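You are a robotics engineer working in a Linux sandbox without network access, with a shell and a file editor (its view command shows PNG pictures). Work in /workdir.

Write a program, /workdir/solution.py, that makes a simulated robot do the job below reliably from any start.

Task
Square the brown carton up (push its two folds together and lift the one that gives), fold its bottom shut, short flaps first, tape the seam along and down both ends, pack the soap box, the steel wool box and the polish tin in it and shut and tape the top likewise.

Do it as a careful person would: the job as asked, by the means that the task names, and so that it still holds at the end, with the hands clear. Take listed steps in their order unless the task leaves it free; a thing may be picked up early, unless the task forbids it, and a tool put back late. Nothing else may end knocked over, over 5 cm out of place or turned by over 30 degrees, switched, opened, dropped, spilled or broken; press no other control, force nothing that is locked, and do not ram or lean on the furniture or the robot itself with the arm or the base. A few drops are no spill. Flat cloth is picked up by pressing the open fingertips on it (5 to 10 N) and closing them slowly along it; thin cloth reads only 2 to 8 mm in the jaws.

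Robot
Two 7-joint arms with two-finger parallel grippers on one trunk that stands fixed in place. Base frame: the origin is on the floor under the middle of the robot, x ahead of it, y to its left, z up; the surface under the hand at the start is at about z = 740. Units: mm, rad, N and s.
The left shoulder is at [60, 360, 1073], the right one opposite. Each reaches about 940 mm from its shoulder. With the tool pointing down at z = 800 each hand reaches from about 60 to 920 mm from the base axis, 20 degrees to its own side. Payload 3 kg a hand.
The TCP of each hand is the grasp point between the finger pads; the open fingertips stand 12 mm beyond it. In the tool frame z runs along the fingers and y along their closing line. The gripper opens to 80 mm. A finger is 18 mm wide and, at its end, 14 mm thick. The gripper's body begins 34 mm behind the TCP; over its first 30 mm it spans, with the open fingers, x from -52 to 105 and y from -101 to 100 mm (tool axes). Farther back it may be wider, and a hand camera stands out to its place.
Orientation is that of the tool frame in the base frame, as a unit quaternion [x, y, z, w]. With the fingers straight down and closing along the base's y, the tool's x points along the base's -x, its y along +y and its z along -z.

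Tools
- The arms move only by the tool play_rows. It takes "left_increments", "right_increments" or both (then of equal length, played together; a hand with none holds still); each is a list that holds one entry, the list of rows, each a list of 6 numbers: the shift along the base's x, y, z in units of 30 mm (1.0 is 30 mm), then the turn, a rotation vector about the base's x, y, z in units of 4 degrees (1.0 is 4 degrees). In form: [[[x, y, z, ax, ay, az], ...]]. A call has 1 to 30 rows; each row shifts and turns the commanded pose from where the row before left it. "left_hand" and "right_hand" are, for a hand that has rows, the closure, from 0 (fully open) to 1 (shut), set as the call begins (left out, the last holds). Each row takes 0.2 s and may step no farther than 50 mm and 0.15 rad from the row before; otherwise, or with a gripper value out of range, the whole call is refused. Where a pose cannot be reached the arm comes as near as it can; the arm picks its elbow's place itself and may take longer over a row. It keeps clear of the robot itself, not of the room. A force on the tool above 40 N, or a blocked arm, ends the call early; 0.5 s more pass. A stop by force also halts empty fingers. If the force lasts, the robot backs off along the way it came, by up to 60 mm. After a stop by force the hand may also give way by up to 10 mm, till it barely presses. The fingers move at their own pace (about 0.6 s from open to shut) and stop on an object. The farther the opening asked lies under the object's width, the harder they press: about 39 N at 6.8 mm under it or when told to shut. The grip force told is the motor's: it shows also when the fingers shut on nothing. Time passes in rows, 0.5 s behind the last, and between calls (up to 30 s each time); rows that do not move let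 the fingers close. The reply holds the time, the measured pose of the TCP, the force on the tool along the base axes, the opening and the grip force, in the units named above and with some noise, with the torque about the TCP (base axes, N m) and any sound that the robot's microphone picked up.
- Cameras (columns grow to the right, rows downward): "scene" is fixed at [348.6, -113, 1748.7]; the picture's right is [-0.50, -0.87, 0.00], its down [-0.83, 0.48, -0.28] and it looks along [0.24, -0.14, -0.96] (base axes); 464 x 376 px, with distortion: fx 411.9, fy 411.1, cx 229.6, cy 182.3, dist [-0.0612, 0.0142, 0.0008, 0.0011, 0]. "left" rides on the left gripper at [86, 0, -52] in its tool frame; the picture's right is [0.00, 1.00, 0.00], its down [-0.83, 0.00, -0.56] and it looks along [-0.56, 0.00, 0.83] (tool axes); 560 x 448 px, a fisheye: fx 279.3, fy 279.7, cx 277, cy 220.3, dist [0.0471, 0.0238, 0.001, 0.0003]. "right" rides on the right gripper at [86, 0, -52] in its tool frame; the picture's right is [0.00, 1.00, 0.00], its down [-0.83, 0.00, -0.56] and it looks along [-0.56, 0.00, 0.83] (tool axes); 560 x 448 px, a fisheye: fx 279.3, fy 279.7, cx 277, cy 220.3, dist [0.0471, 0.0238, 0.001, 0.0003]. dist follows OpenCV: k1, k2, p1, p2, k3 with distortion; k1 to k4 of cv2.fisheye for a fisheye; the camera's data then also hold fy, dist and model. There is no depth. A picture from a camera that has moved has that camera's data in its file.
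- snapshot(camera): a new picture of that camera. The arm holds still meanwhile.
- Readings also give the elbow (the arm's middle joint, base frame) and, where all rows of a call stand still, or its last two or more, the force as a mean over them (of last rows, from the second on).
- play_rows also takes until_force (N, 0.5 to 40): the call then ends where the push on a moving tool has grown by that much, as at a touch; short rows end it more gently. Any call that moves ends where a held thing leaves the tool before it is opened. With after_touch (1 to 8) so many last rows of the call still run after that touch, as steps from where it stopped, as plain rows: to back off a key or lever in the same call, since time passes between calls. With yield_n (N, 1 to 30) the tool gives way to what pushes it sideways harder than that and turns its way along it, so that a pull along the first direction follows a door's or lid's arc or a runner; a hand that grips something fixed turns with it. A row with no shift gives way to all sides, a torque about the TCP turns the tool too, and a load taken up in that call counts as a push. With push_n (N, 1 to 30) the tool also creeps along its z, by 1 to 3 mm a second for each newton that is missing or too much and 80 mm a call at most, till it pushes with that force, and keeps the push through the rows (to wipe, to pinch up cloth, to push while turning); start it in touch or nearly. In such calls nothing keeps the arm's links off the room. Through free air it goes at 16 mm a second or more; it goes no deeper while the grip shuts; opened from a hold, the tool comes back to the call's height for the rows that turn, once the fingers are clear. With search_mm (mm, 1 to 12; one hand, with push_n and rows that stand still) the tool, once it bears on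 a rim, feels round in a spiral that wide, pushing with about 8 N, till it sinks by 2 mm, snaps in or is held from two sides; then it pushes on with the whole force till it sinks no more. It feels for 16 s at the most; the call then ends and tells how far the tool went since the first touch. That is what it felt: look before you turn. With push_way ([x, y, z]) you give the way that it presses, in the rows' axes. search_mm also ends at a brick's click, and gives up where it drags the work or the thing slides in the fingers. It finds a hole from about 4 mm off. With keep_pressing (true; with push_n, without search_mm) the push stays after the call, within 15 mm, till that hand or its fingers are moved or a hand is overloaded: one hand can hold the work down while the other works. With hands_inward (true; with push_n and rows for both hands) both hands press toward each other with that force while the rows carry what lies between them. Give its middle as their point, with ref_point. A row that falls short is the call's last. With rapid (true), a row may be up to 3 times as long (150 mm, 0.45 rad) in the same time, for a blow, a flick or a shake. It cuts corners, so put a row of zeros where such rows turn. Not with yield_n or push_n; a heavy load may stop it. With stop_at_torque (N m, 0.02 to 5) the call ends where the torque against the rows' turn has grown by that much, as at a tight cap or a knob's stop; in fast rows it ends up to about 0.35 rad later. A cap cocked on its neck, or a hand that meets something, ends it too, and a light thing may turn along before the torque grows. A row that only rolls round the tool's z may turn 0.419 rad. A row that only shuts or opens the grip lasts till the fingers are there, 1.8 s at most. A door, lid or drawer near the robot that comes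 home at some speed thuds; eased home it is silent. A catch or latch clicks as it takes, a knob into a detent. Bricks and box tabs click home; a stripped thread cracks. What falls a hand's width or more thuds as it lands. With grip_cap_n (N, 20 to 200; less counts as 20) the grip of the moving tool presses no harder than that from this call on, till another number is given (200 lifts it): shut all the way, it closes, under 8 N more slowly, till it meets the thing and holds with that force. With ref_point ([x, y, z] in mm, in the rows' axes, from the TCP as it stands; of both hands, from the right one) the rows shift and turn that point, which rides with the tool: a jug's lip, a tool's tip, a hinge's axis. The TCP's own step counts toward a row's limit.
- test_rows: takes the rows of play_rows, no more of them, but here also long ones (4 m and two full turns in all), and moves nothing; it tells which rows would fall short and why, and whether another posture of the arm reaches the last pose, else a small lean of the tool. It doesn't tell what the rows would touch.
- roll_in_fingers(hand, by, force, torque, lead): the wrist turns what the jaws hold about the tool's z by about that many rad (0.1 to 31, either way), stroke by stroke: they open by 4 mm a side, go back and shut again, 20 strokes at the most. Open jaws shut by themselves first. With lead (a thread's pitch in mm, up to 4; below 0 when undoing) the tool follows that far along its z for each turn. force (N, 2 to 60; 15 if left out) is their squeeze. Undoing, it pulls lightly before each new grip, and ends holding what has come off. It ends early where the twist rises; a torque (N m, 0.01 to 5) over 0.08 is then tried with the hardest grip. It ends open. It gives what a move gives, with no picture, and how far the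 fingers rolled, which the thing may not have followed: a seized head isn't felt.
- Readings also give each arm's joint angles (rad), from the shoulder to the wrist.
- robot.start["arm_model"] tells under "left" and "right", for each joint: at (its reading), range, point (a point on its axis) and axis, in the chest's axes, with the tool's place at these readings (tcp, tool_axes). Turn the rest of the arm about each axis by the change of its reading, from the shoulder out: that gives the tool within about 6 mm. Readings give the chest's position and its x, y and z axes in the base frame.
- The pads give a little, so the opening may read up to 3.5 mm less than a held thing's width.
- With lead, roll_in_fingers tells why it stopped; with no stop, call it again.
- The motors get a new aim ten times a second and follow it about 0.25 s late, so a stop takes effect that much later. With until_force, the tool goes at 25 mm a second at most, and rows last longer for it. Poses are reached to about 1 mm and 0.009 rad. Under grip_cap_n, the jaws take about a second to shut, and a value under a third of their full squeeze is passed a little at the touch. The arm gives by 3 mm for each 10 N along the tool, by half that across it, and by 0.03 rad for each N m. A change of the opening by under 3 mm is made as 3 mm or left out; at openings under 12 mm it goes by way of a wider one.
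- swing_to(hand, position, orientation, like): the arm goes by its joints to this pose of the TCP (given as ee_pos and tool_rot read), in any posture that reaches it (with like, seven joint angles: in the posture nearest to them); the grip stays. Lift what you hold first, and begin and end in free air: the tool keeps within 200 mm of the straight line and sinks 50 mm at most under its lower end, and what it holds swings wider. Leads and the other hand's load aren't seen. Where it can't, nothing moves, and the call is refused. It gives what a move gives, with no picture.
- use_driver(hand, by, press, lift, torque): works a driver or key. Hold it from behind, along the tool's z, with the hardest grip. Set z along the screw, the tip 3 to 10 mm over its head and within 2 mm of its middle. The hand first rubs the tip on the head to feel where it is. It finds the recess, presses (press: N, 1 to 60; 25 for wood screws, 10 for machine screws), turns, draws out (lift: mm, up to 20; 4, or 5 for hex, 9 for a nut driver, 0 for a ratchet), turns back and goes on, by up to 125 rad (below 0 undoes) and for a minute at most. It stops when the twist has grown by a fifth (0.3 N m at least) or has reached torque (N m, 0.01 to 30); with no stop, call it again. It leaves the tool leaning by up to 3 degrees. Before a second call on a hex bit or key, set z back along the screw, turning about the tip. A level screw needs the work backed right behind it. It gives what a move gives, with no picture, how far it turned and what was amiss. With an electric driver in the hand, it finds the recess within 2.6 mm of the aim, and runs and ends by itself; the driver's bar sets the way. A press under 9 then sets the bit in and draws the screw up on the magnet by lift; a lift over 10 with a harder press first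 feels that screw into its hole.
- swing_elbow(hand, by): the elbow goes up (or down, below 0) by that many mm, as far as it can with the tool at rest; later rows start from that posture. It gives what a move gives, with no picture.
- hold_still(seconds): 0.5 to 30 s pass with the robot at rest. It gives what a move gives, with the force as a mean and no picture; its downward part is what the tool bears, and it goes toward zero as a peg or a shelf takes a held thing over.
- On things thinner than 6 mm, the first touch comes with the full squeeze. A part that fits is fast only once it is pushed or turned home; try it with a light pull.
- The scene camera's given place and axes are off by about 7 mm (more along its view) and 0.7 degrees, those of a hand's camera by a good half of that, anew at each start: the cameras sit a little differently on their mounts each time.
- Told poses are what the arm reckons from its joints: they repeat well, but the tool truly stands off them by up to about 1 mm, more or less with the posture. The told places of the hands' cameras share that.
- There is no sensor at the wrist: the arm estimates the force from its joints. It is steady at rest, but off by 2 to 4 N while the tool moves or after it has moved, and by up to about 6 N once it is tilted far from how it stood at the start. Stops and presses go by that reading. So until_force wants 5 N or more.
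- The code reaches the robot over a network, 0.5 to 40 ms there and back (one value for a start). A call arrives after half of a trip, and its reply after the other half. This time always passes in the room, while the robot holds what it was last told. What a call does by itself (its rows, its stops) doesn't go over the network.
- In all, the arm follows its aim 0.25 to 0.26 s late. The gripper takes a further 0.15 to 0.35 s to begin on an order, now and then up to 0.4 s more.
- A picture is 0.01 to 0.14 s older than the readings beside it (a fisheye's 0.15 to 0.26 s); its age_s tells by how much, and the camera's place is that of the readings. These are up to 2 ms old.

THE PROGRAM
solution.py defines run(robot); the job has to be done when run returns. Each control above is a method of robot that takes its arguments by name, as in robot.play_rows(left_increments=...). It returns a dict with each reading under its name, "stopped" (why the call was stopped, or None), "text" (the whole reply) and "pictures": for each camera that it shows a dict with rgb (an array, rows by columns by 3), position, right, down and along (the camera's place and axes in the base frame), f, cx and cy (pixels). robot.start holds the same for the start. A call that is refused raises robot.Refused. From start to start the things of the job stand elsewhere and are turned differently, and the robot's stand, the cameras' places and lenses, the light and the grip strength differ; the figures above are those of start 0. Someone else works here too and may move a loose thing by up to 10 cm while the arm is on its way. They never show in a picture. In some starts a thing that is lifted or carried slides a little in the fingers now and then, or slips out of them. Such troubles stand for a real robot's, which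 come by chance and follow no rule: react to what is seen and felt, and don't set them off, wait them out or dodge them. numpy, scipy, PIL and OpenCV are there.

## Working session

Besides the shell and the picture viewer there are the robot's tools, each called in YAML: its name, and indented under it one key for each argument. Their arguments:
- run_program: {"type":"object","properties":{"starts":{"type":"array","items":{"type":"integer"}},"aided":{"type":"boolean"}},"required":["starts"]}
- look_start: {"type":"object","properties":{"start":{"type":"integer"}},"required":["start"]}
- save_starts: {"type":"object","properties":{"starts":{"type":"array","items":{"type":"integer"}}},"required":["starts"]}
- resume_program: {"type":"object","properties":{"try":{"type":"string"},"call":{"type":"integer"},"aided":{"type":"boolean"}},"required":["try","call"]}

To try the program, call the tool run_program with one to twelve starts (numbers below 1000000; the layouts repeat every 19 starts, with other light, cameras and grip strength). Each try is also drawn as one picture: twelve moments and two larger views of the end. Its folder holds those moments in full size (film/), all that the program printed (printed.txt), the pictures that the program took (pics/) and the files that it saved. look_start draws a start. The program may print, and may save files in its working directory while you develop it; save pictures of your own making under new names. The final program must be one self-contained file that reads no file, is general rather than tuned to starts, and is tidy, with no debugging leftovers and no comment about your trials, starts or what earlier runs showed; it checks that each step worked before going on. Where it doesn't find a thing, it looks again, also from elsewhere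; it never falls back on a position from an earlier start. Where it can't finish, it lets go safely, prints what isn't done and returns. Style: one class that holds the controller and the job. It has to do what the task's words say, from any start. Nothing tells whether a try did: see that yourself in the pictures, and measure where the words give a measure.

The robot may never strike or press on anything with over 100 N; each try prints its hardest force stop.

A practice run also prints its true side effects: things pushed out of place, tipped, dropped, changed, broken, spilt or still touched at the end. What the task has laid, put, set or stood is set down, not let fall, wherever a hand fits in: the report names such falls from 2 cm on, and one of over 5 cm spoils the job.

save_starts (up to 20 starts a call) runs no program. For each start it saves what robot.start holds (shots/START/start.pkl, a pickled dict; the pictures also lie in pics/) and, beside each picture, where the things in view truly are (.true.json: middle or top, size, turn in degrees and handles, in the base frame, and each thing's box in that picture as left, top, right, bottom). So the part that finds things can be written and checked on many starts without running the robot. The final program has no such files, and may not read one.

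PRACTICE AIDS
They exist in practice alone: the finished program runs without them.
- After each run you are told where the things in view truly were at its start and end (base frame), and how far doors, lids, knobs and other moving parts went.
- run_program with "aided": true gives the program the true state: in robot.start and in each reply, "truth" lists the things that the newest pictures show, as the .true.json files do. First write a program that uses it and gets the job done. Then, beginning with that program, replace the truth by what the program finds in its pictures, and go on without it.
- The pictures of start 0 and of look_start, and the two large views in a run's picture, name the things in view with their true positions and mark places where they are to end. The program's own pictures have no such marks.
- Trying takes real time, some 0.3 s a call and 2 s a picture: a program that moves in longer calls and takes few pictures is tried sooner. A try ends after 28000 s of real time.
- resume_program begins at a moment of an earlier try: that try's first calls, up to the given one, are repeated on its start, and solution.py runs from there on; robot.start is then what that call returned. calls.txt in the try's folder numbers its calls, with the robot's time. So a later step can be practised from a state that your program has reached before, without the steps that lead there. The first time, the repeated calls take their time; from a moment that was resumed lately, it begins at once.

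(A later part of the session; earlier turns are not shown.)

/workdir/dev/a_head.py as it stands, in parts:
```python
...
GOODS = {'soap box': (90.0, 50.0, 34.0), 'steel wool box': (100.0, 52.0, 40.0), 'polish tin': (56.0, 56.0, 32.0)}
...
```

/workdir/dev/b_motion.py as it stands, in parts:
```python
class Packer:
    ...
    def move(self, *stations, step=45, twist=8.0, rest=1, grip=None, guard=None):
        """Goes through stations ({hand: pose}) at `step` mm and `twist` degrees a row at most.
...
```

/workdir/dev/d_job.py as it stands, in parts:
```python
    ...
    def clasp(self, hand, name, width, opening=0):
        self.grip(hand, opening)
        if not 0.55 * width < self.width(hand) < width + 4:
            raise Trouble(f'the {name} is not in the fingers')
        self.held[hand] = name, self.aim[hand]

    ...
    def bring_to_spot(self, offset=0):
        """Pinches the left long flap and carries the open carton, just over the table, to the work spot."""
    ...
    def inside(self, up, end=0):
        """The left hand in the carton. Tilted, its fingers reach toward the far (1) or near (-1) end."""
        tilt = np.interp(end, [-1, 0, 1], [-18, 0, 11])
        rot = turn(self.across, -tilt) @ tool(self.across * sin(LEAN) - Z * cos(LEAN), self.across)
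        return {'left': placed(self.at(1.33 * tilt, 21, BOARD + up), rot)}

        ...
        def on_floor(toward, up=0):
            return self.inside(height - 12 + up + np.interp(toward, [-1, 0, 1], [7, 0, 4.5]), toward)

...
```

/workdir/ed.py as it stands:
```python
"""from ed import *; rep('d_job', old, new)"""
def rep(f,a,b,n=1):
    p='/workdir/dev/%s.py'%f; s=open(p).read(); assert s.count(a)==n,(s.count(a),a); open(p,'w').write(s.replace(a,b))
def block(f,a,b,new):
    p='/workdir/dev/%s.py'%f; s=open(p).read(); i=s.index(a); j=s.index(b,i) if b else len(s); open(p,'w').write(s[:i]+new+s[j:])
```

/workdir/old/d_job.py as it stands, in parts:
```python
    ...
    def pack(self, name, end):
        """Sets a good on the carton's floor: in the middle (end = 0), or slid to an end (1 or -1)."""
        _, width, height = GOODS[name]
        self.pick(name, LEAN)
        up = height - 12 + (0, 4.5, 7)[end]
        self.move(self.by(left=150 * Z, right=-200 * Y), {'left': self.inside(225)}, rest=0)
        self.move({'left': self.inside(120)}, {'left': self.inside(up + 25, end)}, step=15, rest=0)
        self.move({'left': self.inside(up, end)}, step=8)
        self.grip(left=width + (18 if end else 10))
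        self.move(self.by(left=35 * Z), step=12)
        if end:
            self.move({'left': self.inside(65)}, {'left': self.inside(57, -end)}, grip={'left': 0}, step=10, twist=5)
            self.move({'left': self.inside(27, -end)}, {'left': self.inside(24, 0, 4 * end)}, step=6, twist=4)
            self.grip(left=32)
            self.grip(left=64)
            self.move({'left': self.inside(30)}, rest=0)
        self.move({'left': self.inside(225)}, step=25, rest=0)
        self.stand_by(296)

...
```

```bash
cd /workdir && head -c 29000 dev/d_job.py
```

```text
    @property
    def along(self):
        return heading(self.carton.yaw)

    @property
    def across(self):
        return heading(self.carton.yaw + 90)

    @property
    def rim(self):
        """The height of the creases of the long flaps in work."""
        return LONG_WALL + (BOARD / 2 if self.carton.stance == 'upright' else FLAP)

    def at(self, along, across, up):
        return self.carton.centre + along * self.along + across * self.across + up * Z

    def is_at(self, spot, yaw, tolerance):
        return np.linalg.norm(self.carton.centre - spot) < tolerance and abs(self.carton.yaw - yaw) < tolerance / 3

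    # ---------------------------------------------------------------- taking and setting down

    def take(self, hand, name, parts, grasp, width, hover):
        """Hovers till the thing's parts are seen where grasp() expects them, then grips and lifts it."""
        for _ in range(TRIES):
            self.move({hand: shifted(grasp(), 190 * Z)}, {hand: shifted(grasp(), hover)}, grip={hand: 80})
            for part in parts:
                self.find(part, hand)
            if np.linalg.norm(grasp()[0] + hover - self.aim[hand][0]) < 15:
                break
        else:
            raise Trouble(f'the {name} is not seen from close by')
        self.move({hand: shifted(grasp(), 65 * Z)}, grip={hand: width + 24}, step=30)
        self.move({hand: grasp()}, step=5, guard=10)
        self.clasp(hand, name, width)
        for part in parts:
            del self.places[part]

    def clasp(self, hand, name, width, opening=0):
        self.grip(hand, opening)
        if not 0.55 * width < self.width(hand) < width + 4:
            raise Trouble(f'the {name} is not in the fingers')
        self.held[hand] = name, self.aim[hand]

    def set_down(self, hand, *stations, slack=20):
        """Lowers what the hand holds through these stations, or till it stands on something, and lets go."""
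        with suppress(Trouble):
            self.move(*stations, step=5, guard=12)
        self.grip(hand, self.width(hand) + slack)
        del self.held[hand]
        self.move(self.by(**{hand: 40 * Z}), step=14, rest=0)

    def put_back(self, hand):
        """Sets what the hand holds down where it came from."""
        name, grasp = self.held[hand]
        low, high = self.gun_way(self.gun_home) if name == 'tape gun' else ([grasp], [shifted(grasp, up * Z) for up in (50, 220)])
        nearest = np.argmin([np.linalg.norm(position - self.aim[hand][0]) for position, _ in high])
        self.move(*[{hand: pose} for pose in high[nearest::-1]], step=25, twist=6)
        self.set_down(hand, *[{hand: pose} for pose in low[::-1]], slack=26)
        self.move(self.by(**{hand: 130 * Z - 30 * X}))
        if name == 'tape gun':
            position, rot = self.gun_home
            for part, offset in zip(GUN_PARTS, (0, GUN_HANDLE * [1, 1, 0])):
                self.places[part] = position + rot @ DOWN.T @ (offset - GUN_GRIP), 0

    def pick(self, name, lean=0):
        """Lifts a good with the left hand, whose fingers lean by `lean` toward the camera's side."""
        length, width, height = GOODS[name]

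        def grasp():
            centre, yaw = self.places[name]
            easy = 140 + wrap(bearing(self.aim['left'][1][:, 0]) - 140) / 10
            side = heading(140 if length == width else easy + wrap(yaw - easy, 180))
            off_middle = 10 if lean and length > width else 0
            return placed(centre + (height - 15) * Z + off_middle * side, tool(side * sin(lean) - Z * cos(lean), side))

        if name not in self.places:
            self.find_fallen(name)
        self.take('left', name, [name], grasp, width, 80 * Z)
        if self.width('left') < (width + height) / 2:
            self.lay_flat(height, width)
            raise Trouble(f'the {name} stood on its side')
        self.move(self.by(left=80 * Z), step=25, rest=0)

    def lay_flat(self, width, height):
        """Grips the good between the fingers by its very top and tilts it till it sinks onto its broad side."""
        position, rot = self.aim['left']
        side = unit(rot[:, 0] * [1, 1, 0])
        foot = np.r_[position[:2], TABLE] + np.cross(side, Z) * width / 2
        top = np.r_[position[:2], TABLE + height - 8] - foot
        upright, *tilting = [{'left': placed(foot + tilt @ top, tilt @ tool(-Z, side))} for tilt in (turn(side, 9 * k) for k in range(6))]
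        self.grip('left', width + 12)
        self.move(upright, step=10)
        self.grip('left', 0)
        self.set_down('left', *tilting, slack=46)

    def put_aside(self, name):
        self.pick(name)
        down = placed(self.aside[name] + (GOODS[name][2] - 14) * Z, DOWN)
        self.move({'left': shifted(down, 80 * Z)}, {'left': shifted(down, 50 * Z)})
        self.set_down('left', {'left': down})
        self.move(self.by(left=90 * Z))
        self.places[name] = self.aside[name], 0.0
        self.find(name, 'left')

    def in_the_way(self):
        """The goods that are not yet aside, the leftmost first, so that none is carried over another."""
        place = {name: self.places[name][0] if name in self.places else 1000 * Y for name in GOODS}
        return sorted((name for name in GOODS if np.linalg.norm(place[name] - self.aside[name]) > 30), key=lambda name: -place[name][1])

    def clear_table(self):
        for name in self.in_the_way():
            self.attempt(self.put_aside, name)
        if self.in_the_way():
            raise Trouble('a good is still in the way')

    # ---------------------------------------------------------------- setting the carton up

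    def slide_flat(self):
        """Presses on the flat carton with both hands and slides it to where there is room."""
        def press(up):
            return {'left': placed(self.at(-135, 0, 8 + up), tool(-Z, -self.along)),
                    'right': placed(self.at(115, 0, 12.5 + up), tool(-Z, self.along))}

        self.stand_by(350, aside=230, inward=10, ahead=-60)
        self.find('flat carton', 'right')
        centre, yaw = self.places['flat carton']
        self.carton = Carton(centre, wrap(yaw + 90, 180) - 90, 'lying', FLAT, OPEN)
        self.move(press(130), press(45), grip={'left': 70, 'right': 70})
        self.move(press(6), step=5, guard=10)
        self.move(press(-3), step=2)
        self.carton = self.carton._replace(centre=self.flat_spot, yaw=-90.0)
        self.move(press(-3), step=12, twist=2)
        self.move(press(50), step=15, rest=0)
        self.stand_by(280)
        self.locate()
        if not self.is_at(self.flat_spot, -90, 20):
            raise Trouble('the flat carton did not slide along')
        self.calibrate()
        self.stand_by(280)

    def at_folds(self, angle, gap=0.0, up=0.0):
        """Both hands' fingertips against the folds of the lying carton, its short walls raised by `angle`."""
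        angles, *columns = zip((12, -6, 0, 6, 0), (20, -6, 0, 4, 0), (30, -1, 0, 3, 0), (50, -1, 0, 3, 0), (60, 0, 0, 3, 1),
                               (90, 7.5, 30, 3, 1), (101, 16, 30, 3, 2), (112, 38, 30, 1, 3), (120, 38, 30, 0, 0.5))
        back, lean, push, down = (np.interp(angle, angles, column) for column in columns)
        middle = self.at(-HALF_W * sin(self.carton.skew), 0, up)
        left = middle - (HALF_L + back + gap) * self.along + (18 * sin(lean) + 2.2) * Z
        right = middle + (HALF_L + 2 * HALF_W * cos(angle) - push + gap) * self.along + (4 + 2 * HALF_W * sin(angle) - down) * Z
        return {'left': placed(left, tool(self.along * sin(lean) - Z * cos(lean), -self.along), -9 * X),
                'right': placed(right, tool(-self.along * sin(15) - Z * cos(15), self.along), -9 * X)}

    def square_up(self):
        """Pushes the folds together, lifts the one that gives and bends the walls on, so that they keep square."""
        def right(*angles, gap=0.0, up=0.0):
            return [{'right': self.at_folds(angle, gap, up)['right']} for angle in angles]

        first = max(2, 90 - self.carton.skew)
        self.move(self.at_folds(first, 60, 190), self.at_folds(first, 16, 40), grip={'left': 45, 'right': 45})
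        self.move(self.at_folds(first, 16, 4), step=5, guard=10)
        self.move(self.at_folds(first, 16), *[self.at_folds(first + more) for more in (0, 3, 6, 10)], step=2.5)
        self.move(*[self.at_folds(angle) for angle in range(20, 91, 10) if angle > first + 10], step=8)
        self.move(self.at_folds(101), self.at_folds(112), step=6)
        self.move(self.by(left=90 * Z - 120 * self.along), step=25, rest=0)
        self.move(*right(120, 128, 135), step=6)
        self.wait(12)
        self.move(*right(125, 115, 105, 95, gap=2, up=5), *right(90, gap=13, up=11), step=8, rest=0)
        self.move(self.by(left=120 * Z, right=50 * Z + 20 * self.along), step=30, rest=0)
        self.stand_by(330)
        self.locate(centre=self.at(-HALF_W * sin(self.carton.skew), 0, 0), skew=0.0)
        if abs(self.carton.skew) > 7:
            raise Trouble('the carton is not square')

    def quarter_turn(self, inward, half, heights, hold=(0, 0), start=45, shift=np.zeros(3)):
        """Squeezes the carton between the two walls `half` from its middle and rolls its top away from the robot.

        The left hand pushes along `inward`. The middle is at `heights` before and after, the fingers touch
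        at `hold` (away, up) from it, and the hands begin turned by `start`. It ends shifted by `shift`.
        """
        middle = self.at(0, 0, heights[0])
        way = turn(inward, start) @ -Z

        def squeeze(gap, part=0.0, up=0.0):
            station, rolled = {}, turn(inward, -90 * part)
            moved = self.at(0, 0, heights[0] * cos(90 * part) + heights[1] * sin(90 * part) + up) + shift * part
            for hand, side in HANDS.items():
                touch = middle + hold[0] * np.cross(Z, inward) + hold[1] * Z - side * inward * (half + gap)
                p, rot = placed(touch, tool(side * inward * cos(24) + way * sin(24), -way), 9 * X)
                station[hand] = moved + rolled @ (p - middle), rolled @ rot
            return station

        self.move(squeeze(55, up=170), squeeze(12), grip={'left': 64, 'right': 64}, step=25, rest=0)
        self.move(squeeze(-3.5), step=4)
        self.move(*[squeeze(-3.5, part, 12) for part in np.linspace(0, 1, 16)], step=14, rest=0)
        self.move(squeeze(-3.5, 1, 1), step=4)
        self.move(squeeze(12, 1, 1), step=5, rest=0)
        self.move(squeeze(60, 1, 160), rest=0)
        self.stand_by(370)

    def stand_bottom_up(self):
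        self.quarter_turn(self.along, HALF_L + BOARD, (HALF_W + BOARD, HALF_TUBE), (0, 8), 35, self.spot - self.carton.centre)
        self.locate(centre=self.spot, yaw=self.carton.yaw + 180, stance='bottom up')

    def bring_to_spot(self, offset=0):
        """Pinches the left long flap and carries the open carton, just over the table, to the work spot."""
        def pinch(out, up=0.0):
            way = Z * cos(self.carton.flaps[2]) - self.across * sin(self.carton.flaps[2])
            return {'left': (self.at(0, HALF_W + BOARD / 2, self.rim + up) + (FLAP - 18 + out) * way, tool(-way, self.along))}

        for _ in range(2):
            if self.is_at(self.spot + offset, HANDY_YAW, 15) or self.carton.flaps[2] > 60:
                return
            lift = 14 if self.carton.flaps[2] > -20 else 2
            self.move({**pinch(45, 20), 'right': self.lookout('right', 370, 310)}, pinch(45), grip={'left': 40})
            self.move(pinch(0), step=5, guard=10)
            self.grip('left', 0)
            self.move(pinch(0, lift), step=7, rest=0)
            self.carton = self.carton._replace(centre=self.spot + offset, yaw=HANDY_YAW)
            self.move(pinch(0, lift), step=15, twist=5)
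            self.move(pinch(0), step=5)
            self.grip('left', 40)
            self.move(pinch(70), step=25, rest=0)
            self.stand_by(self.rim + 193)
            self.locate()

    def turn_upright(self):
        end = HALF_L + BOARD
        if self.carton.stance == 'bottom up':
            self.quarter_turn(-self.across, HALF_W + BOARD, (HALF_TUBE, end))
            self.locate(stance='on end')
            self.spot = self.spot - 14 * X
        self.quarter_turn(-self.across, HALF_W + BOARD, (end, (LONG_WALL + BOARD) / 2), (-12, 0), 62, self.spot - self.carton.centre)
        self.locate(centre=self.spot, stance='upright', flaps=OPEN)

    # ---------------------------------------------------------------- the flaps

    def fold_short_flaps(self):
        """Bends both short flaps far into the carton and holds them, so that they spring back about level."""
        opening, lean, deepest = dict.fromkeys(HANDS, 80), dict.fromkeys(HANDS, 14), 147
        if self.carton.stance == 'upright':
            opening['left'], lean['left'] = 54, 0  # so the hand takes less room behind the low carton
            deepest = 134  # the goods are in the way

        def press(angle, gap=0.0, up=0.0):
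            station = {}
            radius = np.interp(angle, [0, 90], [58, 40])
            for hand, side in HANDS.items():
                inward, tilt = -side * self.along, np.interp(angle, [0, 40], [0, lean[hand]])
                rot = tool(inward * sin(tilt) - Z * cos(tilt), np.cross(inward, Z))
                spread = inward * cos(tilt) + Z * sin(tilt)
                way, outer = inward * sin(angle) + Z * cos(angle), Z * sin(angle) - inward * cos(angle)
                finger = max(0, -14 * spread @ outer, 20 - 0.35 * (angle + tilt))
                crease = self.at(side * (HALF_L + BOARD / 2), 0, self.rim - BOARD + up)
                station[hand] = placed(crease + radius * way + (BOARD / 2 + gap + finger) * outer - opening[hand] / 2 * spread, rot)
            return station

        self.bring_to_spot()
        first = min(*self.carton.flaps[:2], 40)
        self.move(press(first, 6, 40), grip=opening, step=35)
        self.move(press(first, 6), step=5, guard=10)
        self.move(*[press(angle) for angle in np.linspace(first, deepest, 22)])
        self.wait(12)
        self.move(*[press(angle) for angle in np.linspace(deepest, 60, 9)], press(35, 5, 45), rest=0)
        self.stand_by(self.rim + 193)
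        self.locate(flaps=(SET * deepest, SET * deepest, *self.carton.flaps[2:]))
        if min(self.carton.flaps[:2]) < SET * deepest - 5.5:
            raise Trouble('a short flap sprang back up')

    def on_long_flaps(self, angle, radius, gap, face, steep):
        """Both hands' fingertips on the long flaps' outer (face = 1) or inner (face = -1) sides."""
        station = {}
        for hand, side in HANDS.items():
            inward = -side * self.across
            rot = tool(inward * cos(steep) - Z * sin(steep), -inward)
            normal = face * (Z * sin(angle) - inward * cos(angle))
            touch = self.at(0, side * (HALF_W + BOARD / 2), self.rim) + radius * (inward * sin(angle) + Z * cos(angle))
            station[hand] = placed(touch + normal * (BOARD / 2 + gap + 9 * abs(rot[:, 0] @ normal)), rot)
        return station

    def spread_long_flaps(self):
        """Bends the long flaps outward, out of the way of the hand that packs."""
        def press(angle, radius=58, gap=0):
            return self.on_long_flaps(angle, radius, gap, -1, 60)

        self.bring_to_spot()
        self.move(press(0, 130, 5), press(0, 95, 18), grip={'left': 60, 'right': 60})
        self.move(press(0, gap=18), step=5, guard=10)
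        self.move(*[press(angle, 58 + angle / 8) for angle in np.linspace(0, -75, 13)], step=10)
        self.wait(5)
        self.move(press(-50, 55), press(-25, 60), press(-15, 130), step=25, rest=0)
        self.stand_by(self.rim + 193)
        self.locate(flaps=(0, 0, -41, -41))
        if max(self.carton.flaps[2:]) > -32:
            raise Trouble('a long flap sprang back up')

    def holding(self, along, across, skew, steep, press):
        """The open left hand pressing on the shut flaps, its fingers' line `skew` off the seam."""
        inward = heading(self.carton.yaw - 90 + skew)
        rot = tool(inward * cos(steep) - Z * sin(steep), -inward)
        return {'left': placed(self.at(along, across, self.rim + BOARD / 2 - press), rot, 9 * X)}

    def fold_long_flaps(self):
        """Folds both long flaps down and leaves the left hand holding them both."""
        def press(angles, gap=-1.0):
            return {hand: self.on_long_flaps(angle, np.interp(angle, [-50, 0, 90], [66, 60, 40]), gap, 1,
                                             np.interp(angle, [0, 90], [55, 48]))[hand] for hand, angle in angles.items()}

        def fold(angles, goal):
            return [press({hand: angle + (goal - angle) * part for hand, angle in angles.items()}) for part in np.linspace(0, 1, 17)]

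        def reach_and_fold(hands, goal):
            angles = {hand: min(angle, 60) - 3 for hand, angle in zip(HANDS, self.carton.flaps[2:]) if hand in hands}
            self.move(*[{hand: shifted(pose, HANDS[hand] * out * self.across + up * Z) for hand, pose in press(angles, 12).items()}
                        for out, up in ((20, 90), (20, 0), (0, 0))], step=25, rest=0)
            self.move(*fold(angles, goal), rest=0)

        self.bring_to_spot()
        if self.carton.stance == 'upright' and min(self.carton.flaps[2:]) < 20:
            # The short flaps still stand up a little and would jam the long ones: the right hand holds them down.
            level = placed(self.at(0, -40, self.rim - 2), tool(-Z, -self.across))
            self.move({'right': shifted(level, 110 * Z)}, {'right': shifted(level, 35 * Z)}, step=30)
            self.move({'right': level}, step=5, guard=10)
            reach_and_fold(['left'], 40)
            self.move(self.by(right=120 * Z), step=25, rest=0)
            reach_and_fold(['right'], 40)
            self.move(*fold(dict.fromkeys(HANDS, 40), 80), rest=0)
        else:
            reach_and_fold(HANDS, 80)
        self.move(press({'left': 90}, -5), press({'right': 90}, -5), step=3)  # in turn, or their edges would butt
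        self.wait(3)
        if max(self.pose(hand)[0][2] - self.aim[hand][0][2] for hand in HANDS) > 8:
            raise Trouble('a long flap did not go down')
        self.move(self.by(left=50 * Z + 10 * self.across), self.holding(-48, 6, 26, 60, -50), step=20, rest=0)
        self.move(self.holding(-48, 0, 26, 60, -8), step=8, rest=0)
        self.move(self.holding(-48, 0, 26, 60, 6), step=3)
        self.move(self.by(right=20 * Z), self.by(right=90 * Z - 80 * self.across), step=15, rest=0)

    # ---------------------------------------------------------------- taping

    def handle_in_fingers(self):
        return self.coloured(self.look('right')[0]['tint'], RED)

    def gun_at(self, along, up, slope, across=0):
        """The hand's pose that has the gun's roller there, `up` from the shut flaps, and its handle at `slope`."""
        return placed(self.at(along, across, self.rim + BOARD / 2 + up),
                      tool(self.across, Z * sin(slope) - self.along * cos(slope)), ROLLER_IN_HAND - TIP * Z)

    def gun_way(self, grasp):
        """The poses that tip the nose-heavy gun on its nose, and those that carry it over the table to the carton."""
        position, rot = grasp
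        nose = position + rot @ DOWN.T @ (GUN_NOSE - GUN_GRIP)
        tipping = [(nose + tipped @ (position - nose), tipped @ rot) for tipped in (turn(rot[:, 1], 7.5 * k) for k in range(5))]
        (x, y, z), rot = shifted(tipping[-1], 40 * Z)
        lane, beside = self.edge + 160, self.spot[1] - 300
        return tipping, [*[(np.array([*point, z]), rot) for point in ((x, y), (lane, y), (lane, beside))],
                         (np.array([lane, beside, z]), turn(self.across, 30) @ tool(-Z, -self.along)), self.gun_at(*GUN_READY)]

    def drag_gun(self, roll, shift):
        """Presses on the gun's roll, leaning away from the carton or the wall, and draws it along."""
        along, across, _ = (roll - self.carton.centre) @ turn(Z, self.carton.yaw)
        out = Y if shift[1] > 0 else -self.across if abs(along) - HALF_L < -across - HALF_W else np.sign(along) * self.along
        on_roll = placed(roll + 10 * unit(shift), tool(-out * sin(32) - Z * cos(32), out))
        self.move({'right': (self.aim['right'][0], tool(-Z, shift * Y))}, {'right': shifted(on_roll, 250 * Z)},
                  {'right': shifted(on_roll, 100 * Z)}, grip={'right': 0})
        with suppress(Trouble):
            self.move({'right': on_roll}, step=3, guard=7)
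        self.move(self.by(right=-2.5 * Z))
        self.move(self.by(right=shift * Y), self.by(right=shift), step=8)
        self.move(self.by(right=200 * Z), {'right': self.lookout('right', 370, 350, 60)})

    def tip_gun(self, roll, way):
        """Strokes across the top of the roll, as it is if the gun stands on edge, so that the gun lies down."""
        side = unit(np.cross(way, Z))
        top = placed(np.r_[roll[:2], TABLE + 90], tool(np.cross(way, side) - Z, -np.sign(way[0]) * way))
        self.move(*[{'right': shifted(top, up * Z - 62 * side)} for up in (220, 100)], grip={'right': 0})
        self.move(*[{'right': shifted(top, up * Z + over * side)} for over, up in ((-62, 0), (-42, 0), (45, 28))], step=5, guard=10)
        self.move(self.by(right=150 * Z))

    def lay_gun(self, tail, way, turn_over):
        """Lifts the gun by its tail, in a grip so light that it hangs, and lays it down with its nose ahead."""
        side = np.sign(way[0])
        lean = np.interp(tail[0], [260, 340], [20, 0])  # near the trunk the hand can't point straight down
        grasp = np.r_[(tail + 20 * way)[:2], TABLE + 27], turn(Y, lean) @ tool(-Z, -side * way)
        yaw = 180 * ((side > 0) == turn_over)
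        arc = [(np.array([self.edge + 340 - 330 * sin(swing), self.spot[1] - 340, TABLE + 30 + 290 * cos(swing)]),
                turn(Y, -min(45, 90 - swing)) @ turn(Z, yaw) @ DOWN) for swing in range(15, 91, 5)]
        self.move({'right': shifted(grasp, 200 * Z)}, {'right': shifted(grasp, 65 * Z)}, grip={'right': HANDLE + 24})
        self.move({'right': grasp}, step=5, guard=10)
        self.clasp('right', 'gun handle', HANDLE, HANDLE - 5.5)
        self.move(self.by(right=330 * Z + 170 * way * [1, 1, 0]),
                  {'right': (arc[0][0] + [-80, 0, 50], turn(Z, yaw / 2) @ DOWN)}, {'right': shifted(arc[0], 40 * Z)}, step=20)
        self.move(*[{'right': pose} for pose in arc], step=10)
        self.set_down('right', {})
        self.move(self.by(right=200 * Z), {'right': self.lookout('right', 370, 350, 60)})

    def recover_gun(self):
        """Gets a gun that fell to lie as it should: clear of the carton, its nose ahead and its red core up."""
        lying = False
        for _ in range(TRIES):
            pictures = []
            for ahead, aside, lean in ((150, 350, 0), (150, 180, 0), (-50, 180, 20), (-50, 350, 20)):
                self.move({'right': (self.spot + [ahead, -aside, 370], turn(Y, lean) @ DOWN)}, grip={'right': 80})
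                pictures += self.look('right')
            self.settle('right')
            tail, way = self.sight_gun(pictures)
            middle, roll = tail + 120 * way, tail + TAIL_TO_ROLL * way
            core = self.sight('tape roll', pictures, (*roll[:2], TABLE), (150, 150))
            if (middle - self.carton.centre) @ self.across > -200 or min(tail[1], middle[1]) < self.rightmost:
                self.drag_gun(roll, [self.edge + 170, self.spot[1] - 310, middle[2]] - middle)
            elif core and -100 < bearing(way) < 60:
                self.places.update({'tape roll': core, 'gun handle': (np.r_[(tail + 65 * way)[:2], TABLE], 0)})
                return
            elif core or lying and abs(way[2]) < 0.4:
                self.lay_gun(tail, way, turn_over=not core)
            else:
                self.tip_gun(roll, way)
                lying = True
        raise Trouble('the tape gun does not lie right')

    def lift_gun(self):
        """Takes the gun and brings it beside the carton. Returns how its handle showed in the fingers at first."""
        def grasp():
            roll, handle = (self.places[part][0] for part in GUN_PARTS)
            lie = turn(Z, bearing(handle - roll) - bearing(GUN_HANDLE))
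            if (roll + lie @ GUN_GRIP)[1] < self.rightmost - 5:
                del self.places['tape roll']
                raise Trouble('the tape gun lies too near the wall')
            return roll + lie @ GUN_GRIP, lie @ DOWN

        if not all(part in self.places for part in GUN_PARTS):
            self.recover_gun()
        self.take('right', 'tape gun', GUN_PARTS, grasp, HANDLE, 170 * Z - 30 * X)
        self.gun_home = self.gun_home or self.aim['right']
        handle = self.handle_in_fingers()
        tipping, (lifted, *carrying, _) = self.gun_way(self.aim['right'])
        self.move(*[{'right': pose} for pose in (*tipping, lifted)], step=8, rest=0)
        self.move(*[{'right': pose} for pose in carrying], step=22, twist=6, rest=0)
        return handle

    def take_gun(self):
        handle = self.lift_gun()
        self.roll(GUN_READY, step=22, twist=6)
        if (handle ^ self.handle_in_fingers()).sum() > 0.21 * handle.sum():
            raise Trouble('the tape gun slid in the fingers')

    def stow_gun(self):
        if 'right' not in self.held and 'tape roll' not in self.places:
            self.lift_gun()
        if 'right' in self.held:
            self.put_back('right')
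            self.find('tape roll', 'right')

    def roll(self, *points, step=6, twist=4.5, **options):
        """Leads the gun's roller through points (along, up, slope). Returns by how much (along, up) it ends off its aim."""
        self.move(*[{'right': self.gun_at(*point)} for point in points], step=step, twist=twist, **options)
        if abs(self.width('right') - HANDLE) > 3:
            raise Trouble('the tape gun twisted in the fingers')
        reached, aimed = (p + rot @ ROLLER_IN_HAND for p, rot in (self.pose('right'), self.aim['right']))
        return np.array([self.along, Z]) @ (reached - aimed)

    def feel(self, along, up, slope, push):
        """Pushes the roller into a face by the vector `push` and returns the point at which it just touches."""
        aim, free = np.array([along, up]) + push, self.roll()
        for _ in range(5):
            given = self.roll((*aim, slope), step=2.5, rest=3) - free
            if -given @ unit(push) > 0.5 * np.linalg.norm(push):
                return aim + given
            aim += 0.5 * np.array(push)
        raise Trouble('the roller did not meet the carton')

    def tape(self):
        """Rolls the tape up the far wall, along the seam and down the near wall, and cuts it there."""
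        end = HALF_L + BOARD + ROLLER
        self.move(self.holding(-48, 0, 26, 60, 6), step=3, rest=0)
        self.roll((95, 45, 76), (end + 10, 30, 76), step=25)
        self.roll((end + 10, -20, 76), (end + 5, -47, 76), step=5, guard=10)
        self.carton = self.carton._replace(centre=self.at(self.feel(end, -47, 76, (-7.0, 0))[0] + 1 - end, 0, 0))
        self.roll((end - 9, -47, 77), rest=3)
        self.roll((end - 10, -30, 74), (end - 10, -12, 68), step=4, rest=0)
        self.roll((end - 5, -2, 68), (end - 1, 6, 70), (end - 9, 17, 74), (98, 19, 76), step=4, rest=0)
        top = self.feel(98, ROLLER - 1, 76, (0, -3.0))[1]
        self.roll((97, top - 2.5, 76), (60, top - 2.7, 72), step=5)
        self.move(self.by(left=16 * Z), self.holding(0, 54, 0, 46, -10), step=12, rest=0)
        self.move(self.holding(0, 54, 0, 46, 7), step=3)
        self.roll((-30, top - 3.3, 58), (-104, top - 4.7, 43), step=10)
        self.roll((-108, top + 5, 45), (-end - 3, top + 5, 50), (-end - 12, 2, 50), (-end - 10, -21, 42), rest=0)
        near = self.feel(-end, -23, 30, (3.5, 0))[0]
        self.roll((near + 4, -27, 30), (near + 4.5, -47, 30), step=4, rest=2)
        for slope in (50, 53, 56, 59):
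            self.roll((near + 4, -47, slope))
            if 'snap' in self.readings['text']:
                break
        self.roll((-end - 25, -40, slope), step=10, rest=0)
        self.roll((-end - 25, 50, 70), step=25, rest=0)
        self.move(self.by(left=20 * Z), step=10, rest=0)
        self.move({**self.by(left=110 * Z + 110 * self.across), 'right': self.gun_at(*GUN_READY)}, step=25, rest=0)

    def tape_contrast(self, picture, along, up):
        """How much the tape's track differs there from the board on both its sides; 0 if it is hidden."""
        bands = np.array([[self.at(along, middle + across, self.rim + BOARD / 2 + up) for across in range(-8, 9)]
                          for middle in (0, -42, 42)])
        track, *sides = np.median(self.tint_at(picture, bands), 1)
        return np.linalg.norm(sides - track, axis=1).min() * self.visible(picture, bands, self.boards(self.carton._replace(skew=0))).all()

    def inspect_tape(self):
        """Looks at the seam and at both ends: the tape must show all along its way."""
        pictures
```

```bash
cd /workdir && tail -c +29001 dev/d_job.py; cat dev/z_final.py; cat dev/y_dev.py dev/z_run.py; cat mk.sh rs
```

```text
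 = self.look()
        for side in (1, -1):
            inward = -self.across * cos(35) - side * self.along * sin(35)
            view = placed(self.at(210 * side, 115, self.rim + 115), tool(inward * cos(80) - Z * sin(80), -inward), (86, 0, -64))
            self.move({'left': view, 'right': self.lookout('right', 330, 310)})
            pictures += self.look('left')
        for side, (along, up) in itertools.product((1, -1), ((114, -48), (114, -29), (114, -11), *((k, 1) for k in range(5, 110, 19)))):
            if max(self.tape_contrast(picture, side * along, up) for picture in pictures) < 0.04:
                raise Trouble('the tape has a gap')

    def seal(self):
        self.fold_long_flaps()
        self.attempt(self.take_gun, hands=['right'])
        self.tape()
        with suppress(Trouble):  # the seam holds even if the gun doesn't get back
            self.attempt(self.stow_gun, hands=['right'])
        self.stand_by(self.rim + 193)
        self.locate(flaps=SHUT)
        self.inspect_tape()
        self.stand_by(self.rim + 193)

    # ---------------------------------------------------------------- packing

    def inside(self, up, end=0):
        """The left hand in the carton. Tilted, its fingers reach toward the far (1) or near (-1) end."""
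        tilt = np.interp(end, [-1, 0, 1], [-18, 0, 11])
        rot = turn(self.across, -tilt) @ tool(self.across * sin(LEAN) - Z * cos(LEAN), self.across)
        return {'left': placed(self.at(1.33 * tilt, 21, BOARD + up), rot)}

    def look_inside(self, name):
        """How far along the carton a good lies in it, or None."""
        length, width, height = GOODS[name]
        self.move({**self.inside(225), 'right': self.lookout('right', 300, 330)}, step=30)
        cells = lattice(np.arange(-HALF_L, HALF_L), np.arange(-HALF_W, HALF_W), height + 2 * BOARD)
        picture, = self.look('left')
        covered = cells[self.coloured(self.tint_at(picture, self.carton.centre + cells @ turn(Z, self.carton.yaw).T), LOOKS[name][0])]
        if len(covered) > length * width / 5:
            return np.median(covered[:, 0])
        found = name == 'polish tin' and self.sight_rim(picture, self.at(0, 0, 2 * BOARD), (100, 100))
        return (found[0] - self.carton.centre) @ self.along if found else None

    def fetch(self, name):
        """Brings a good over the carton's middle. For one that fell right beside it, the carton makes room."""
        if name not in self.places:
            self.find_fallen(name)
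        if HALF_W < (self.places[name][0] - self.carton.centre) @ self.across < 235:
            self.bring_to_spot(-110 * Y)
            self.put_aside(name)
            self.stand_by(self.rim + 193)
            self.bring_to_spot()
        self.pick(name, LEAN)
        self.move({'left': shifted(self.inside(215)['left'], 185 * self.across)}, self.inside(215), self.inside(130))

    def pack(self, name, end):
        """Sets a good on the carton's floor: in the middle (end = 0), or slid to an end by opening the fingers."""
        def on_floor(toward, up=0):
            return self.inside(height - 12 + up + np.interp(toward, [-1, 0, 1], [7, 0, 4.5]), toward)

        height = GOODS[name][2]
        self.bring_to_spot()
        along = self.look_inside(name)
        if along is None:
            self.fetch(name)
        elif along * end < 12 * abs(end) or name not in self.packed and abs(along) < 40:
            self.packed.add(name)
            toward = np.interp(along, [-24, 0, 15], [-1, 0, 1])
            self.move(self.inside(130))
            self.move(on_floor(toward, 25), on_floor(toward), step=5, guard=15)
            self.clasp('left', name, GOODS[name][1])
        if 'left' in self.held:
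            self.move(on_floor(end, 20), step=5, guard=15)
            self.set_down('left', on_floor(end), slack=18 if end else 9)
            self.packed.add(name)
        if end:
            self.move(self.inside(65), self.inside(57, -end), grip={'left': 0}, step=10, twist=5)
            self.move(self.inside(height - 2, -end), step=5, guard=15, rest=0)
            self.move(self.inside(22, end / 2), step=6, twist=4)
            self.grip('left', 35)
            self.grip('left', 76)
            self.move(self.inside(32), grip={'left': 55}, step=4)
        self.move(self.inside(225), step=30, rest=0)
        self.stand_by(self.rim + 193)
        self.locate()
        along = self.look_inside(name)
        self.stand_by(self.rim + 193)
        if along is None or along * end < 68 * abs(end):
            raise Trouble(f'the {name} is not in its place in the carton')

    # ---------------------------------------------------------------- the job

    def back_off(self, hands):
        """Brings these hands clear; what they hold goes back to where they took it."""
        with suppress(Trouble):
            self.wait(1)
        for hand in hands:
            if hand in self.held and self.width(hand) < 15:
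                del self.held[hand]
        with suppress(Trouble):
            self.move(rest=5, grip={hand: self.width(hand) + 20 for hand in hands if hand not in self.held})
        with suppress(Trouble):
            self.move(self.by(**{hand: 25 * Z - 10 * self.aim[hand][1][:, 2] for hand in hands}), step=8, rest=0)
        with suppress(Trouble):
            self.move(self.by(**{hand: max(0, TABLE + 330 - self.aim[hand][0][2]) * Z for hand in hands}), step=20)
        for hand in hands:
            if hand in self.held:
                with suppress(Trouble):
                    self.move(self.by(**{hand: 120 * Z}), step=20)
                    self.put_back(hand)
        with suppress(Trouble):
            self.stand_by(370, [hand for hand in hands if hand not in self.held], aside=140 if self.carton and len(hands) > 1 else 310)

    def attempt(self, step, *arguments, hands=HANDS):
        """Does a step. After a trouble it brings the hands clear, looks at the carton and tries again."""
        for tried in range(1, TRIES + 1):
            try:
                return step(*arguments)
            except Trouble:
                self.back_off(hands)
                if tried == TRIES or self.knocks >= TRIES:
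                    raise
                if self.carton and hands is HANDS:
                    with suppress(Trouble):
                        self.locate()

    def steps(self):
        return [('looking over the table', self.survey),
                ('moving the goods out of the way', self.clear_table),
                ('sliding the carton to a free place', self.slide_flat),
                ('squaring the carton up', self.square_up),
                ('standing it bottom up', self.stand_bottom_up),
                ('folding the short bottom flaps', self.fold_short_flaps),
                ('shutting and taping the bottom', self.seal),
                ('turning the carton upright', self.turn_upright),
                ('opening its top wide', self.spread_long_flaps),
                *[(f'packing the {name}', self.pack, name, end) for name, end in zip(GOODS, (-1, 1, 0))],
                ('folding the short top flaps', self.fold_short_flaps),
                ('shutting and taping the top', self.seal),
                ('putting the tape gun back', self.stow_gun)]

    def run(self):
        steps = self.steps()
        for done, (_, *step) in enumerate(steps):
            try:
                self.attempt(*step)
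            except Trouble as trouble:
                print(f'Stopped: {trouble}. Not done:', ', '.join(title for title, *_ in steps[done:]) + '.')
                return
        print('The carton is packed and taped.')


def run(robot):
    Packer(robot).run()


# ======================================================================== development harness
import pickle, os, time, traceback
np.set_printoptions(precision=1, suppress=True, linewidth=250)


class Tap:
    """wraps the robot: numbers and records every call"""
    def __init__(s, robot, n=0):
        s._r = robot; s.start = robot.start; s.Refused = robot.Refused; s.n = n; s.tag = ''; s.rec = []; s.T = {}; s.o = dict(robot.start); s.take(robot.start); s.owner = None
    def take(s, o):
        s.o.update(o)
        for t in o.get('truth') or []: s.T[t['name']] = t
    def __getattr__(s, name):
        f = getattr(s._r, name)
        def g(**k):
            s.n += 1
            try: o = f(**k)
            except s.Refused as e:
                log('   REFUSED@%d' % s.n, name, e); raise
            s.take(o)
            s.rec.append((s.n, s.tag, name, k, {a: b for a, b in o.items() if a != 'pictures'}))
            if name == 'snapshot':
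                c = k['camera']; pickle.dump(o, open('snap_%03d_%s.pkl' % (s.n, c), 'wb'))
            elif name != 'test_rows': s.state(o)
            return o
        return g
    def state(s, o):
        T = {t['name']: t for t in o.get('truth') or []}; c = T.get('brown carton')
        t = '%s @%d ' % (s.tag[:9], s.n)
        for h in HANDS:
            q = np.array(o[h + '_joint angles']); lim = np.array(LIM); m = np.minimum(q - lim[:, 0], lim[:, 1] - q)
            t += '%s F%s w%.0f%s ' % (h[0].upper(), str(np.round(o[h + '_force']).astype(int).tolist()).replace(' ', ''), o[h + '_width'], ' j%d:%.2f' % (m.argmin() + 1, m.min()) if m.min() < 0.2 else '')
        if c: t += '| %s y%.0f t%s ' % (str([int(v) for v in c['centre']]).replace(' ', ''), c.get('yaw'), c.get('tilt'))
        g = lambda *ns: ','.join('%d' % T['brown carton ' + n]['now'] if 'brown carton ' + n in T else '?' for n in ns)
        t += 'B' + g(*[a + ' bottom flap' for a in ('back', 'front', 'left', 'right')]) + ' T' + g(*[a + ' top flap' for a in ('back', 'front', 'left', 'right')]) + ' W' + g('left wall')
        log(t)
        for l in o['text'].split('\n'):
            if not l.startswith(('left_', 'right_', 'chest', 't:', 'left joints', 'right joints', 'stops so', 'head pan')): log('   note:', l[:300])
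LIM = [[-2.86234, 2.86234], [-1.72788, 1.72788], [-2.86234, 2.86234], [0.10472, 3.03687], [-2.86234, 2.86234], [-0.57596, 3.12414], [-3.64774, 2.07694]]


def log(*a):
    with open('log.txt', 'a') as f: print(*a, file=f)


def true_state(T):
    try:
        f, b = (np.array(T[n]['centre'], float) for n in ('brown carton', 'brown carton back wall'))
        return (f + b) / 2, T['brown carton']['yaw'] if abs(f[2] - b[2]) > 5 else bearing(f - b) + 90
    except KeyError: return np.zeros(3), 0


class Dev(Packer):
    def find(s, name, hand):
        Packer.find(s, name, hand); c, y = s.places[name]; T = s.robot.T; o = ''
        t = T.get({'tape roll': 'red tape gun', 'gun handle': 'red tape gun', 'flat carton': 'brown carton'}.get(name, name))
        if t:
            off = {'tape roll': (38, 7.5, 0), 'gun handle': (-88.5, -16.5, 0), 'flat carton': (75, 0, 0)}.get(name, (0, 0, 0))
            o = 'err %s %.1f' % ((c - t['centre'] - turn(Z, t['yaw']) @ off)[:2], wrap(y - t['yaw'], 180) * ('tin' not in name and 'roll' not in name))
        log('   found', name, c[:2], '%.0f' % y, o)
    def measure(s, pictures, expected):
        k, m = Packer.measure(s, pictures, expected); o = ''
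        if 'brown carton back wall' in s.robot.T:
            c, y = true_state(s.robot.T); o = 'err %s %.1f' % ((k.centre - c)[:2], wrap(k.yaw - y, 180))
        log('   measured', k.stance, k.centre[:2], 'y%.1f s%.1f' % (k.yaw, k.skew), np.round(k.flaps), 'm%.2f' % m, o); return k, m
    def calibrate(s):
        Packer.calibrate(s); log('   mounts', s.mounts['left'], s.mounts['right'], s.carton.skew.round(1), (s.carton.centre - true_state(s.robot.T)[0])[:2] if s.robot.T else '')
    def survey(s):
        Packer.survey(s); log('   spot', s.spot, 'missing', set(LOOKS) - set(s.places), 'aside', *[v[:2] for v in s.aside.values()])
    def feel(s, *a):
        r = Packer.feel(s, *a); log('   felt', r - a[:2]); return r
    def find_fallen(s, name):
        Packer.find_fallen(s, name); log('   fallen', name, *s.places[name], s.robot.T.get(name, {}).get('centre'), s.robot.T.get(name, {}).get('tilt'))
    def look_inside(s, name):
        a = Packer.look_inside(s, name); log('   inside', name, a and round(a)); return a
    def handle_in_fingers(s):
        m = Packer.handle_in_fingers(s); b = getattr(s, 'hm', m); s.hm = m; log('   handle', m.sum(), 'changed %.3f' % ((m ^ b).sum() / m.sum()), 'end row', np.nonzero(m.sum(1) > 20)[0].max()); return m
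    def tape_contrast(s, p, a, u):
        v = Packer.tape_contrast(s, p, a, u); s.tc[a, u] = max(v, s.tc.get((a, u), 0)); return v
    def inspect_tape(s):
        s.tc = {}
        try: Packer.inspect_tape(s)
        finally: log('   contrast', *['%.0f' % (100 * v) for v in s.tc.values()])
    def back_off(s, hands):
        import sys; log('TROUBLE', sys.exc_info()[1]); s.robot.snapshot(camera='scene'); Packer.back_off(s, hands)


def drive(robot, cls, resume=None, first=0, last=99):
    states = {}; tap = Tap(robot); p = cls(tap)
    if resume:
        states = pickle.load(open('/workdir/runs/%s_start%s/states.pkl' % (resume, os.getcwd().split('start')[-1].split('_')[0]), 'rb'))
        tap.n, saved, T = states[first]; p.__dict__.update(saved); p.carton = p.carton and Carton(*p.carton); tap.T = {**T, **tap.T}
    try:
        for i, (_, f, *a) in enumerate(p.steps()):
            if i < first: continue
            states[i] = pickle.loads(pickle.dumps((tap.n, {k: v and tuple(v) if k == 'carton' else v for k, v in p.__dict__.items() if k not in ('robot', 'readings')}, tap.T)))
            log('== step %d %s %s after call %d t=%.0f' % (i, f.__name__, a, tap.n, tap.o['t']))
            if i > last: break
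            tap.tag = f.__name__
            p.attempt(f, *a)
        else: log('== step 99 DONE t=%.0f' % tap.o['t'])
    except Exception as e:
        log('FAILED', traceback.format_exc()[-900:] if not isinstance(e, Trouble) else e)
    pickle.dump(states, open('states.pkl', 'wb')); pickle.dump(tap.rec, open('rec.pkl', 'wb'))
    return p


def _sg(s, pictures):
    r = Packer.sight_gun(s, pictures); t = s.robot.T.get('red tape gun', {}); log('   gun', r[0], (r[1] * 100).round(), 'true', t.get('centre'), t.get('handles'), t.get('yaw'), t.get('tilt')); return r
Dev.sight_gun = _sg


RESUME = dict(resume=None, first=0, last=99)
TRIES = 3


def run(robot):
    drive(robot, Dev, **RESUME)
#!/bin/bash
cd /workdir; rm -f solution.py; for f in "$@"; do cat dev/$f.py >> solution.py; done; python3 -m py_compile solution.py
#!/bin/bash
# rs RUN FIRST LAST  -> solution.py that resumes
cd /workdir; sed -i "s/^RESUME = .*/RESUME = dict(resume=$( [ "$1" = - ] && echo None || echo \'$1\' ), first=$2, last=$3)/" dev/z_run.py; ./mk.sh $(cat parts) y_dev z_run
```

```bash
cd /workdir && grep -n -E "STAGED|TROUBLE|inside|measured|FAILED" runs/062_start38/log.txt | head -30; python3 ll.py 062_start38 351 356 wool; sed -n '/@351/,/@357/p' runs/062_start38/log.txt; cat ll.py
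```

```text
1:   measured upright [506.   11.8] y13.6 s-0.7 [ -1.  -2. -41. -41.] m1.60 err [1.  0.3] -0.7
3:   inside soap box None
19:   measured upright [506.4  11.9] y13.6 s-0.8 [ -0.  -2. -41. -41.] m1.53 err [1.4 0.4] -0.7
21:   inside soap box 4
25:STAGED 351
27:   inside soap box 4
31:TROUBLE stopped in row 21 (left hand): the force on the tool changed by as much as was asked; the commanded pose now lies on the row's line, as far along as the tool got
39:   measured upright [507.1  12.1] y13.7 s-0.6 [ -0.  -2. -41. -41.] m1.59 err [1.6 1.6] -0.3
41:   inside soap box 3
45:TROUBLE stopped in row 20 (left hand): the force on the tool changed by as much as was asked; the commanded pose now lies on the row's line, as far along as the tool got
53:   measured upright [508.  11.] y13.7 s-0.5 [ -0.  -2. -42. -41.] m1.59 err [2.  0.5] -0.6
55:   inside soap box 3
59:TROUBLE stopped in row 21 (left hand): the force on the tool changed by as much as was asked; the commanded pose now lies on the row's line, as far along as the tool got
67:   measured upright [508.3  10.6] y13.7 s-0.6 [ -0.  -2. -41. -41.] m1.58 err [1.3 1.1] -0.6
69:   inside soap box 4
73:TROUBLE stopped in row 21 (left hand): the force on the tool changed by as much as was asked; the commanded pose now lies on the row's line, as far along as the tool got
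81:FAILED ^^^^
355 [507,27,800] [1,1,3] w80 [580,41,767] y-75 t180  force on the tool changed
pack @351 L F[0,0,1] w80 R F[-1,-1,1] w80 | [486,86,792] y14 t90 B90,90,89,89 T-40,-41,-1,0 W89
STAGED 351
pack @352 L F[0,0,2] w80 R F[0,0,2] w80 | [486,86,792] y14 t90 B90,90,89,89 T-40,-41,-1,0 W89
   inside soap box 4
pack @354 L F[0,-1,1] w80 R F[0,0,1] w80 | [486,86,792] y14 t90 B90,90,89,89 T-40,-41,-1,0 W89
pack @355 L F[1,1,3] w80 R F[0,-1,1] w80 | [487,85,792] y14 t90 B90,90,89,89 T-40,-41,-1,0 W89
   note: stopped in row 21 (left hand): the force on the tool changed by as much as was asked; the commanded pose now lies on the row's line, as far along as the tool got
TROUBLE stopped in row 21 (left hand): the force on the tool changed by as much as was asked; the commanded pose now lies on the row's line, as far along as the tool got
pack @357 L F[2,0,2] w80 R F[0,-1,1] w80 | [487,85,792] y14 t90 B90,90,89,89 T-40,-41,-1,0 W89
"""ll.py RUN_startS from to name : left hand low poses + good"""
import pickle,numpy as np,sys
rec=pickle.load(open('/workdir/runs/%s/rec.pkl'%sys.argv[1],'rb'))
f=lambda v:str([int(round(x)) for x in v]).replace(' ','')
for n,tag,name,k,o in rec:
    if int(sys.argv[2])<=n<=int(sys.argv[3]) and 'left_ee_pos' in o and (o['left_ee_pos'][2]<850 or o['stopped']):
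        t=[t for t in o.get('truth') or [] if sys.argv[4] in t['name']]
        print(n,f(o['left_ee_pos']),f(o['left_force']),'w%.0f'%o['left_width'],t and '%s y%d t%s'%(f(t[0]['centre']),t[0]['yaw'],t[0].get('tilt')),(o['stopped'] or '')[34:60])
```

```bash
cd /workdir && python3 - <<'E'
from ed import *
rep('d_job',"""        height = GOODS[name][2]
        self.bring_to_spot()""","""        _, width, height = GOODS[name]
        self.bring_to_spot()""")
rep('d_job',"""            self.move(self.inside(130))
            self.move(on_floor(toward, 25), on_floor(toward), step=5, guard=15)
            self.clasp('left', name, GOODS[name][1])""","""            self.move(self.inside(130), grip={'left': width + 13})
            self.move(on_floor(toward, 25), on_floor(toward), step=5, guard=15)
            self.clasp('left', name, width)""")
E
./mk.sh $(cat parts) y_dev e3 e4
```

```text
(no output)
```

resume_program:
  try: "061_start38"
  call: 325
  aided: true

```text
start 38: the program ran to its end; ended at 808 s after 103 calls; force stops 0; side effects: none; picture: runs/063_start38/film.png
truly, at the start (base frame, mm): brown carton middle [503.0, -245.0, 742.0], turned -79.0 degrees; soap box middle [667.0, -18.0, 757.0], turned 109.0 degrees; brown carton inside top [459.0, -254.0, 818.0], turned -79.0 degrees; steel wool box middle [487.0, -31.0, 760.0], turned 38.0 degrees; polish tin middle [499.0, 118.0, 756.0], turned -109.0 degrees; brown carton back bottom flap middle [443.0, -409.0, 751.0], turned to 0.0 degrees (shut 90.0, open 0.0); brown carton back wall middle [531.0, -393.0, 751.0], turned to 178.0 degrees (shut 90.0, open 0.0); brown carton back top flap middle [618.0, -376.0, 751.0], turned to 0.0 degrees (shut 90.0, open 0.0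); brown carton front bottom flap middle [415.0, -262.0, 742.0], turned to 0.0 degrees (shut 90.0, open 0.0); brown carton left bottom flap middle [413.0, -227.0, 748.0], turned to 0.0 degrees (shut 90.0, open 0.0); brown carton left wall middle [496.0, -211.0, 748.0], turned to 2.0 degrees (shut 90.0, open 0.0); orange cloth middle [763.0, 180.0, 766.0], its own corners [[837.0, 143.0, 743.0], [753.0, 228.0, 743.0], [665.0, 235.0, 743.0], [762.0, 56.0, 743.0]], 28% lying open; red tape gun middle [574.0, -586.0, 769.0], turned 10.0 degrees; brown carton front top flap middle [590.0, -229.0, 742.0], turned to 0.0 degrees (shut 90.0, open 0.0); brown carton left top flap middle [580.0, -195.0, 748.0], turned to 0.0 degrees (shut 90.0, open 0.0); carton leaflet middle [887.0, -265.0, 873.0], turned -81.0 degrees
truly, at the end (base frame, mm): brown carton middle [485.0, 84.0, 792.0], turned 14.0 degrees; soap box middle [418.0, 0.0, 764.0], turned 104.0 degrees; brown carton inside top [503.0, 10.0, 748.0], turned 14.0 degrees; steel wool box middle [582.0, 40.0, 767.0], turned -75.0 degrees; polish tin middle [500.0, 31.0, 760.0], turned -98.0 degrees; brown carton front top flap middle [479.0, 109.0, 872.0], turned to -41.1 degrees (shut 90.0, open 0.0); brown carton left top flap middle [394.0, -17.0, 877.0], turned to -1.3 degrees (shut 90.0, open 0.0); brown carton back top flap middle [529.0, -89.0, 872.0], turned to -40.8 degrees (shut 90.0, open 0.0); brown carton left wall middle [395.0, -17.0, 792.0], turned to 89.3 degrees (shut 90.0, open 0.0); brown carton back wall middle [523.0, -65.0, 792.0], turned to 90.7 degrees (shut 90.0, open 0.0); brown carton right top flap middle [612.0, 37.0, 877.0], turned to 0.0 degrees (shut 90.0, open 0.0); brown carton left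 bottom flap middle [432.0, -7.0, 745.0], turned to 89.8 degrees (shut 90.0, open 0.0); brown carton front bottom flap middle [494.0, 47.0, 742.0], turned to 90.1 degrees (shut 90.0, open 0.0); brown carton back bottom flap middle [514.0, -27.0, 742.0], turned to 90.0 degrees (shut 90.0, open 0.0); brown carton right wall middle [612.0, 36.0, 792.0], turned to 89.3 degrees (shut 90.0, open 0.0); brown carton right bottom flap middle [575.0, 27.0, 745.0], turned to 89.8 degrees (shut 90.0, open 0.0)
truly, parts that move: brown carton back bottom flap turns from 90 (shut) to 0 (open) degrees: 0 at the start, 0 to 90 on the way, 90 at the end; brown carton back wall turns from 90 (shut) to 0 (open) degrees: 178 at the start, 90.7 to 178 on the way, 90.7 at the end; brown carton back top flap turns from 90 (shut) to 0 (open) degrees: 0 at the start, -40.8 to 0 on the way, -40.8 at the end; brown carton front bottom flap turns from 90 (shut) to 0 (open) degrees: 0 at the start, 0 to 90.2 on the way, 90.1 at the end; brown carton left bottom flap turns from 90 (shut) to 0 (open) degrees: 0 at the start, 0 to 89.9 on the way, 89.8 at the end; brown carton left wall turns from 90 (shut) to 0 (open) degrees: 2 at the start, 2 to 89.3 on the way, 89.3 at the end; brown carton front top flap turns from 90 (shut) to 0 (open) degrees: 0 at the start, -41.2 to 0 on the way, -41.1 at the end; brown carton left top flap turns from 90 (shut) to 0 (open) degrees: 0 at the start, -1.5 to 0 on the way, -1.3 at the end
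```

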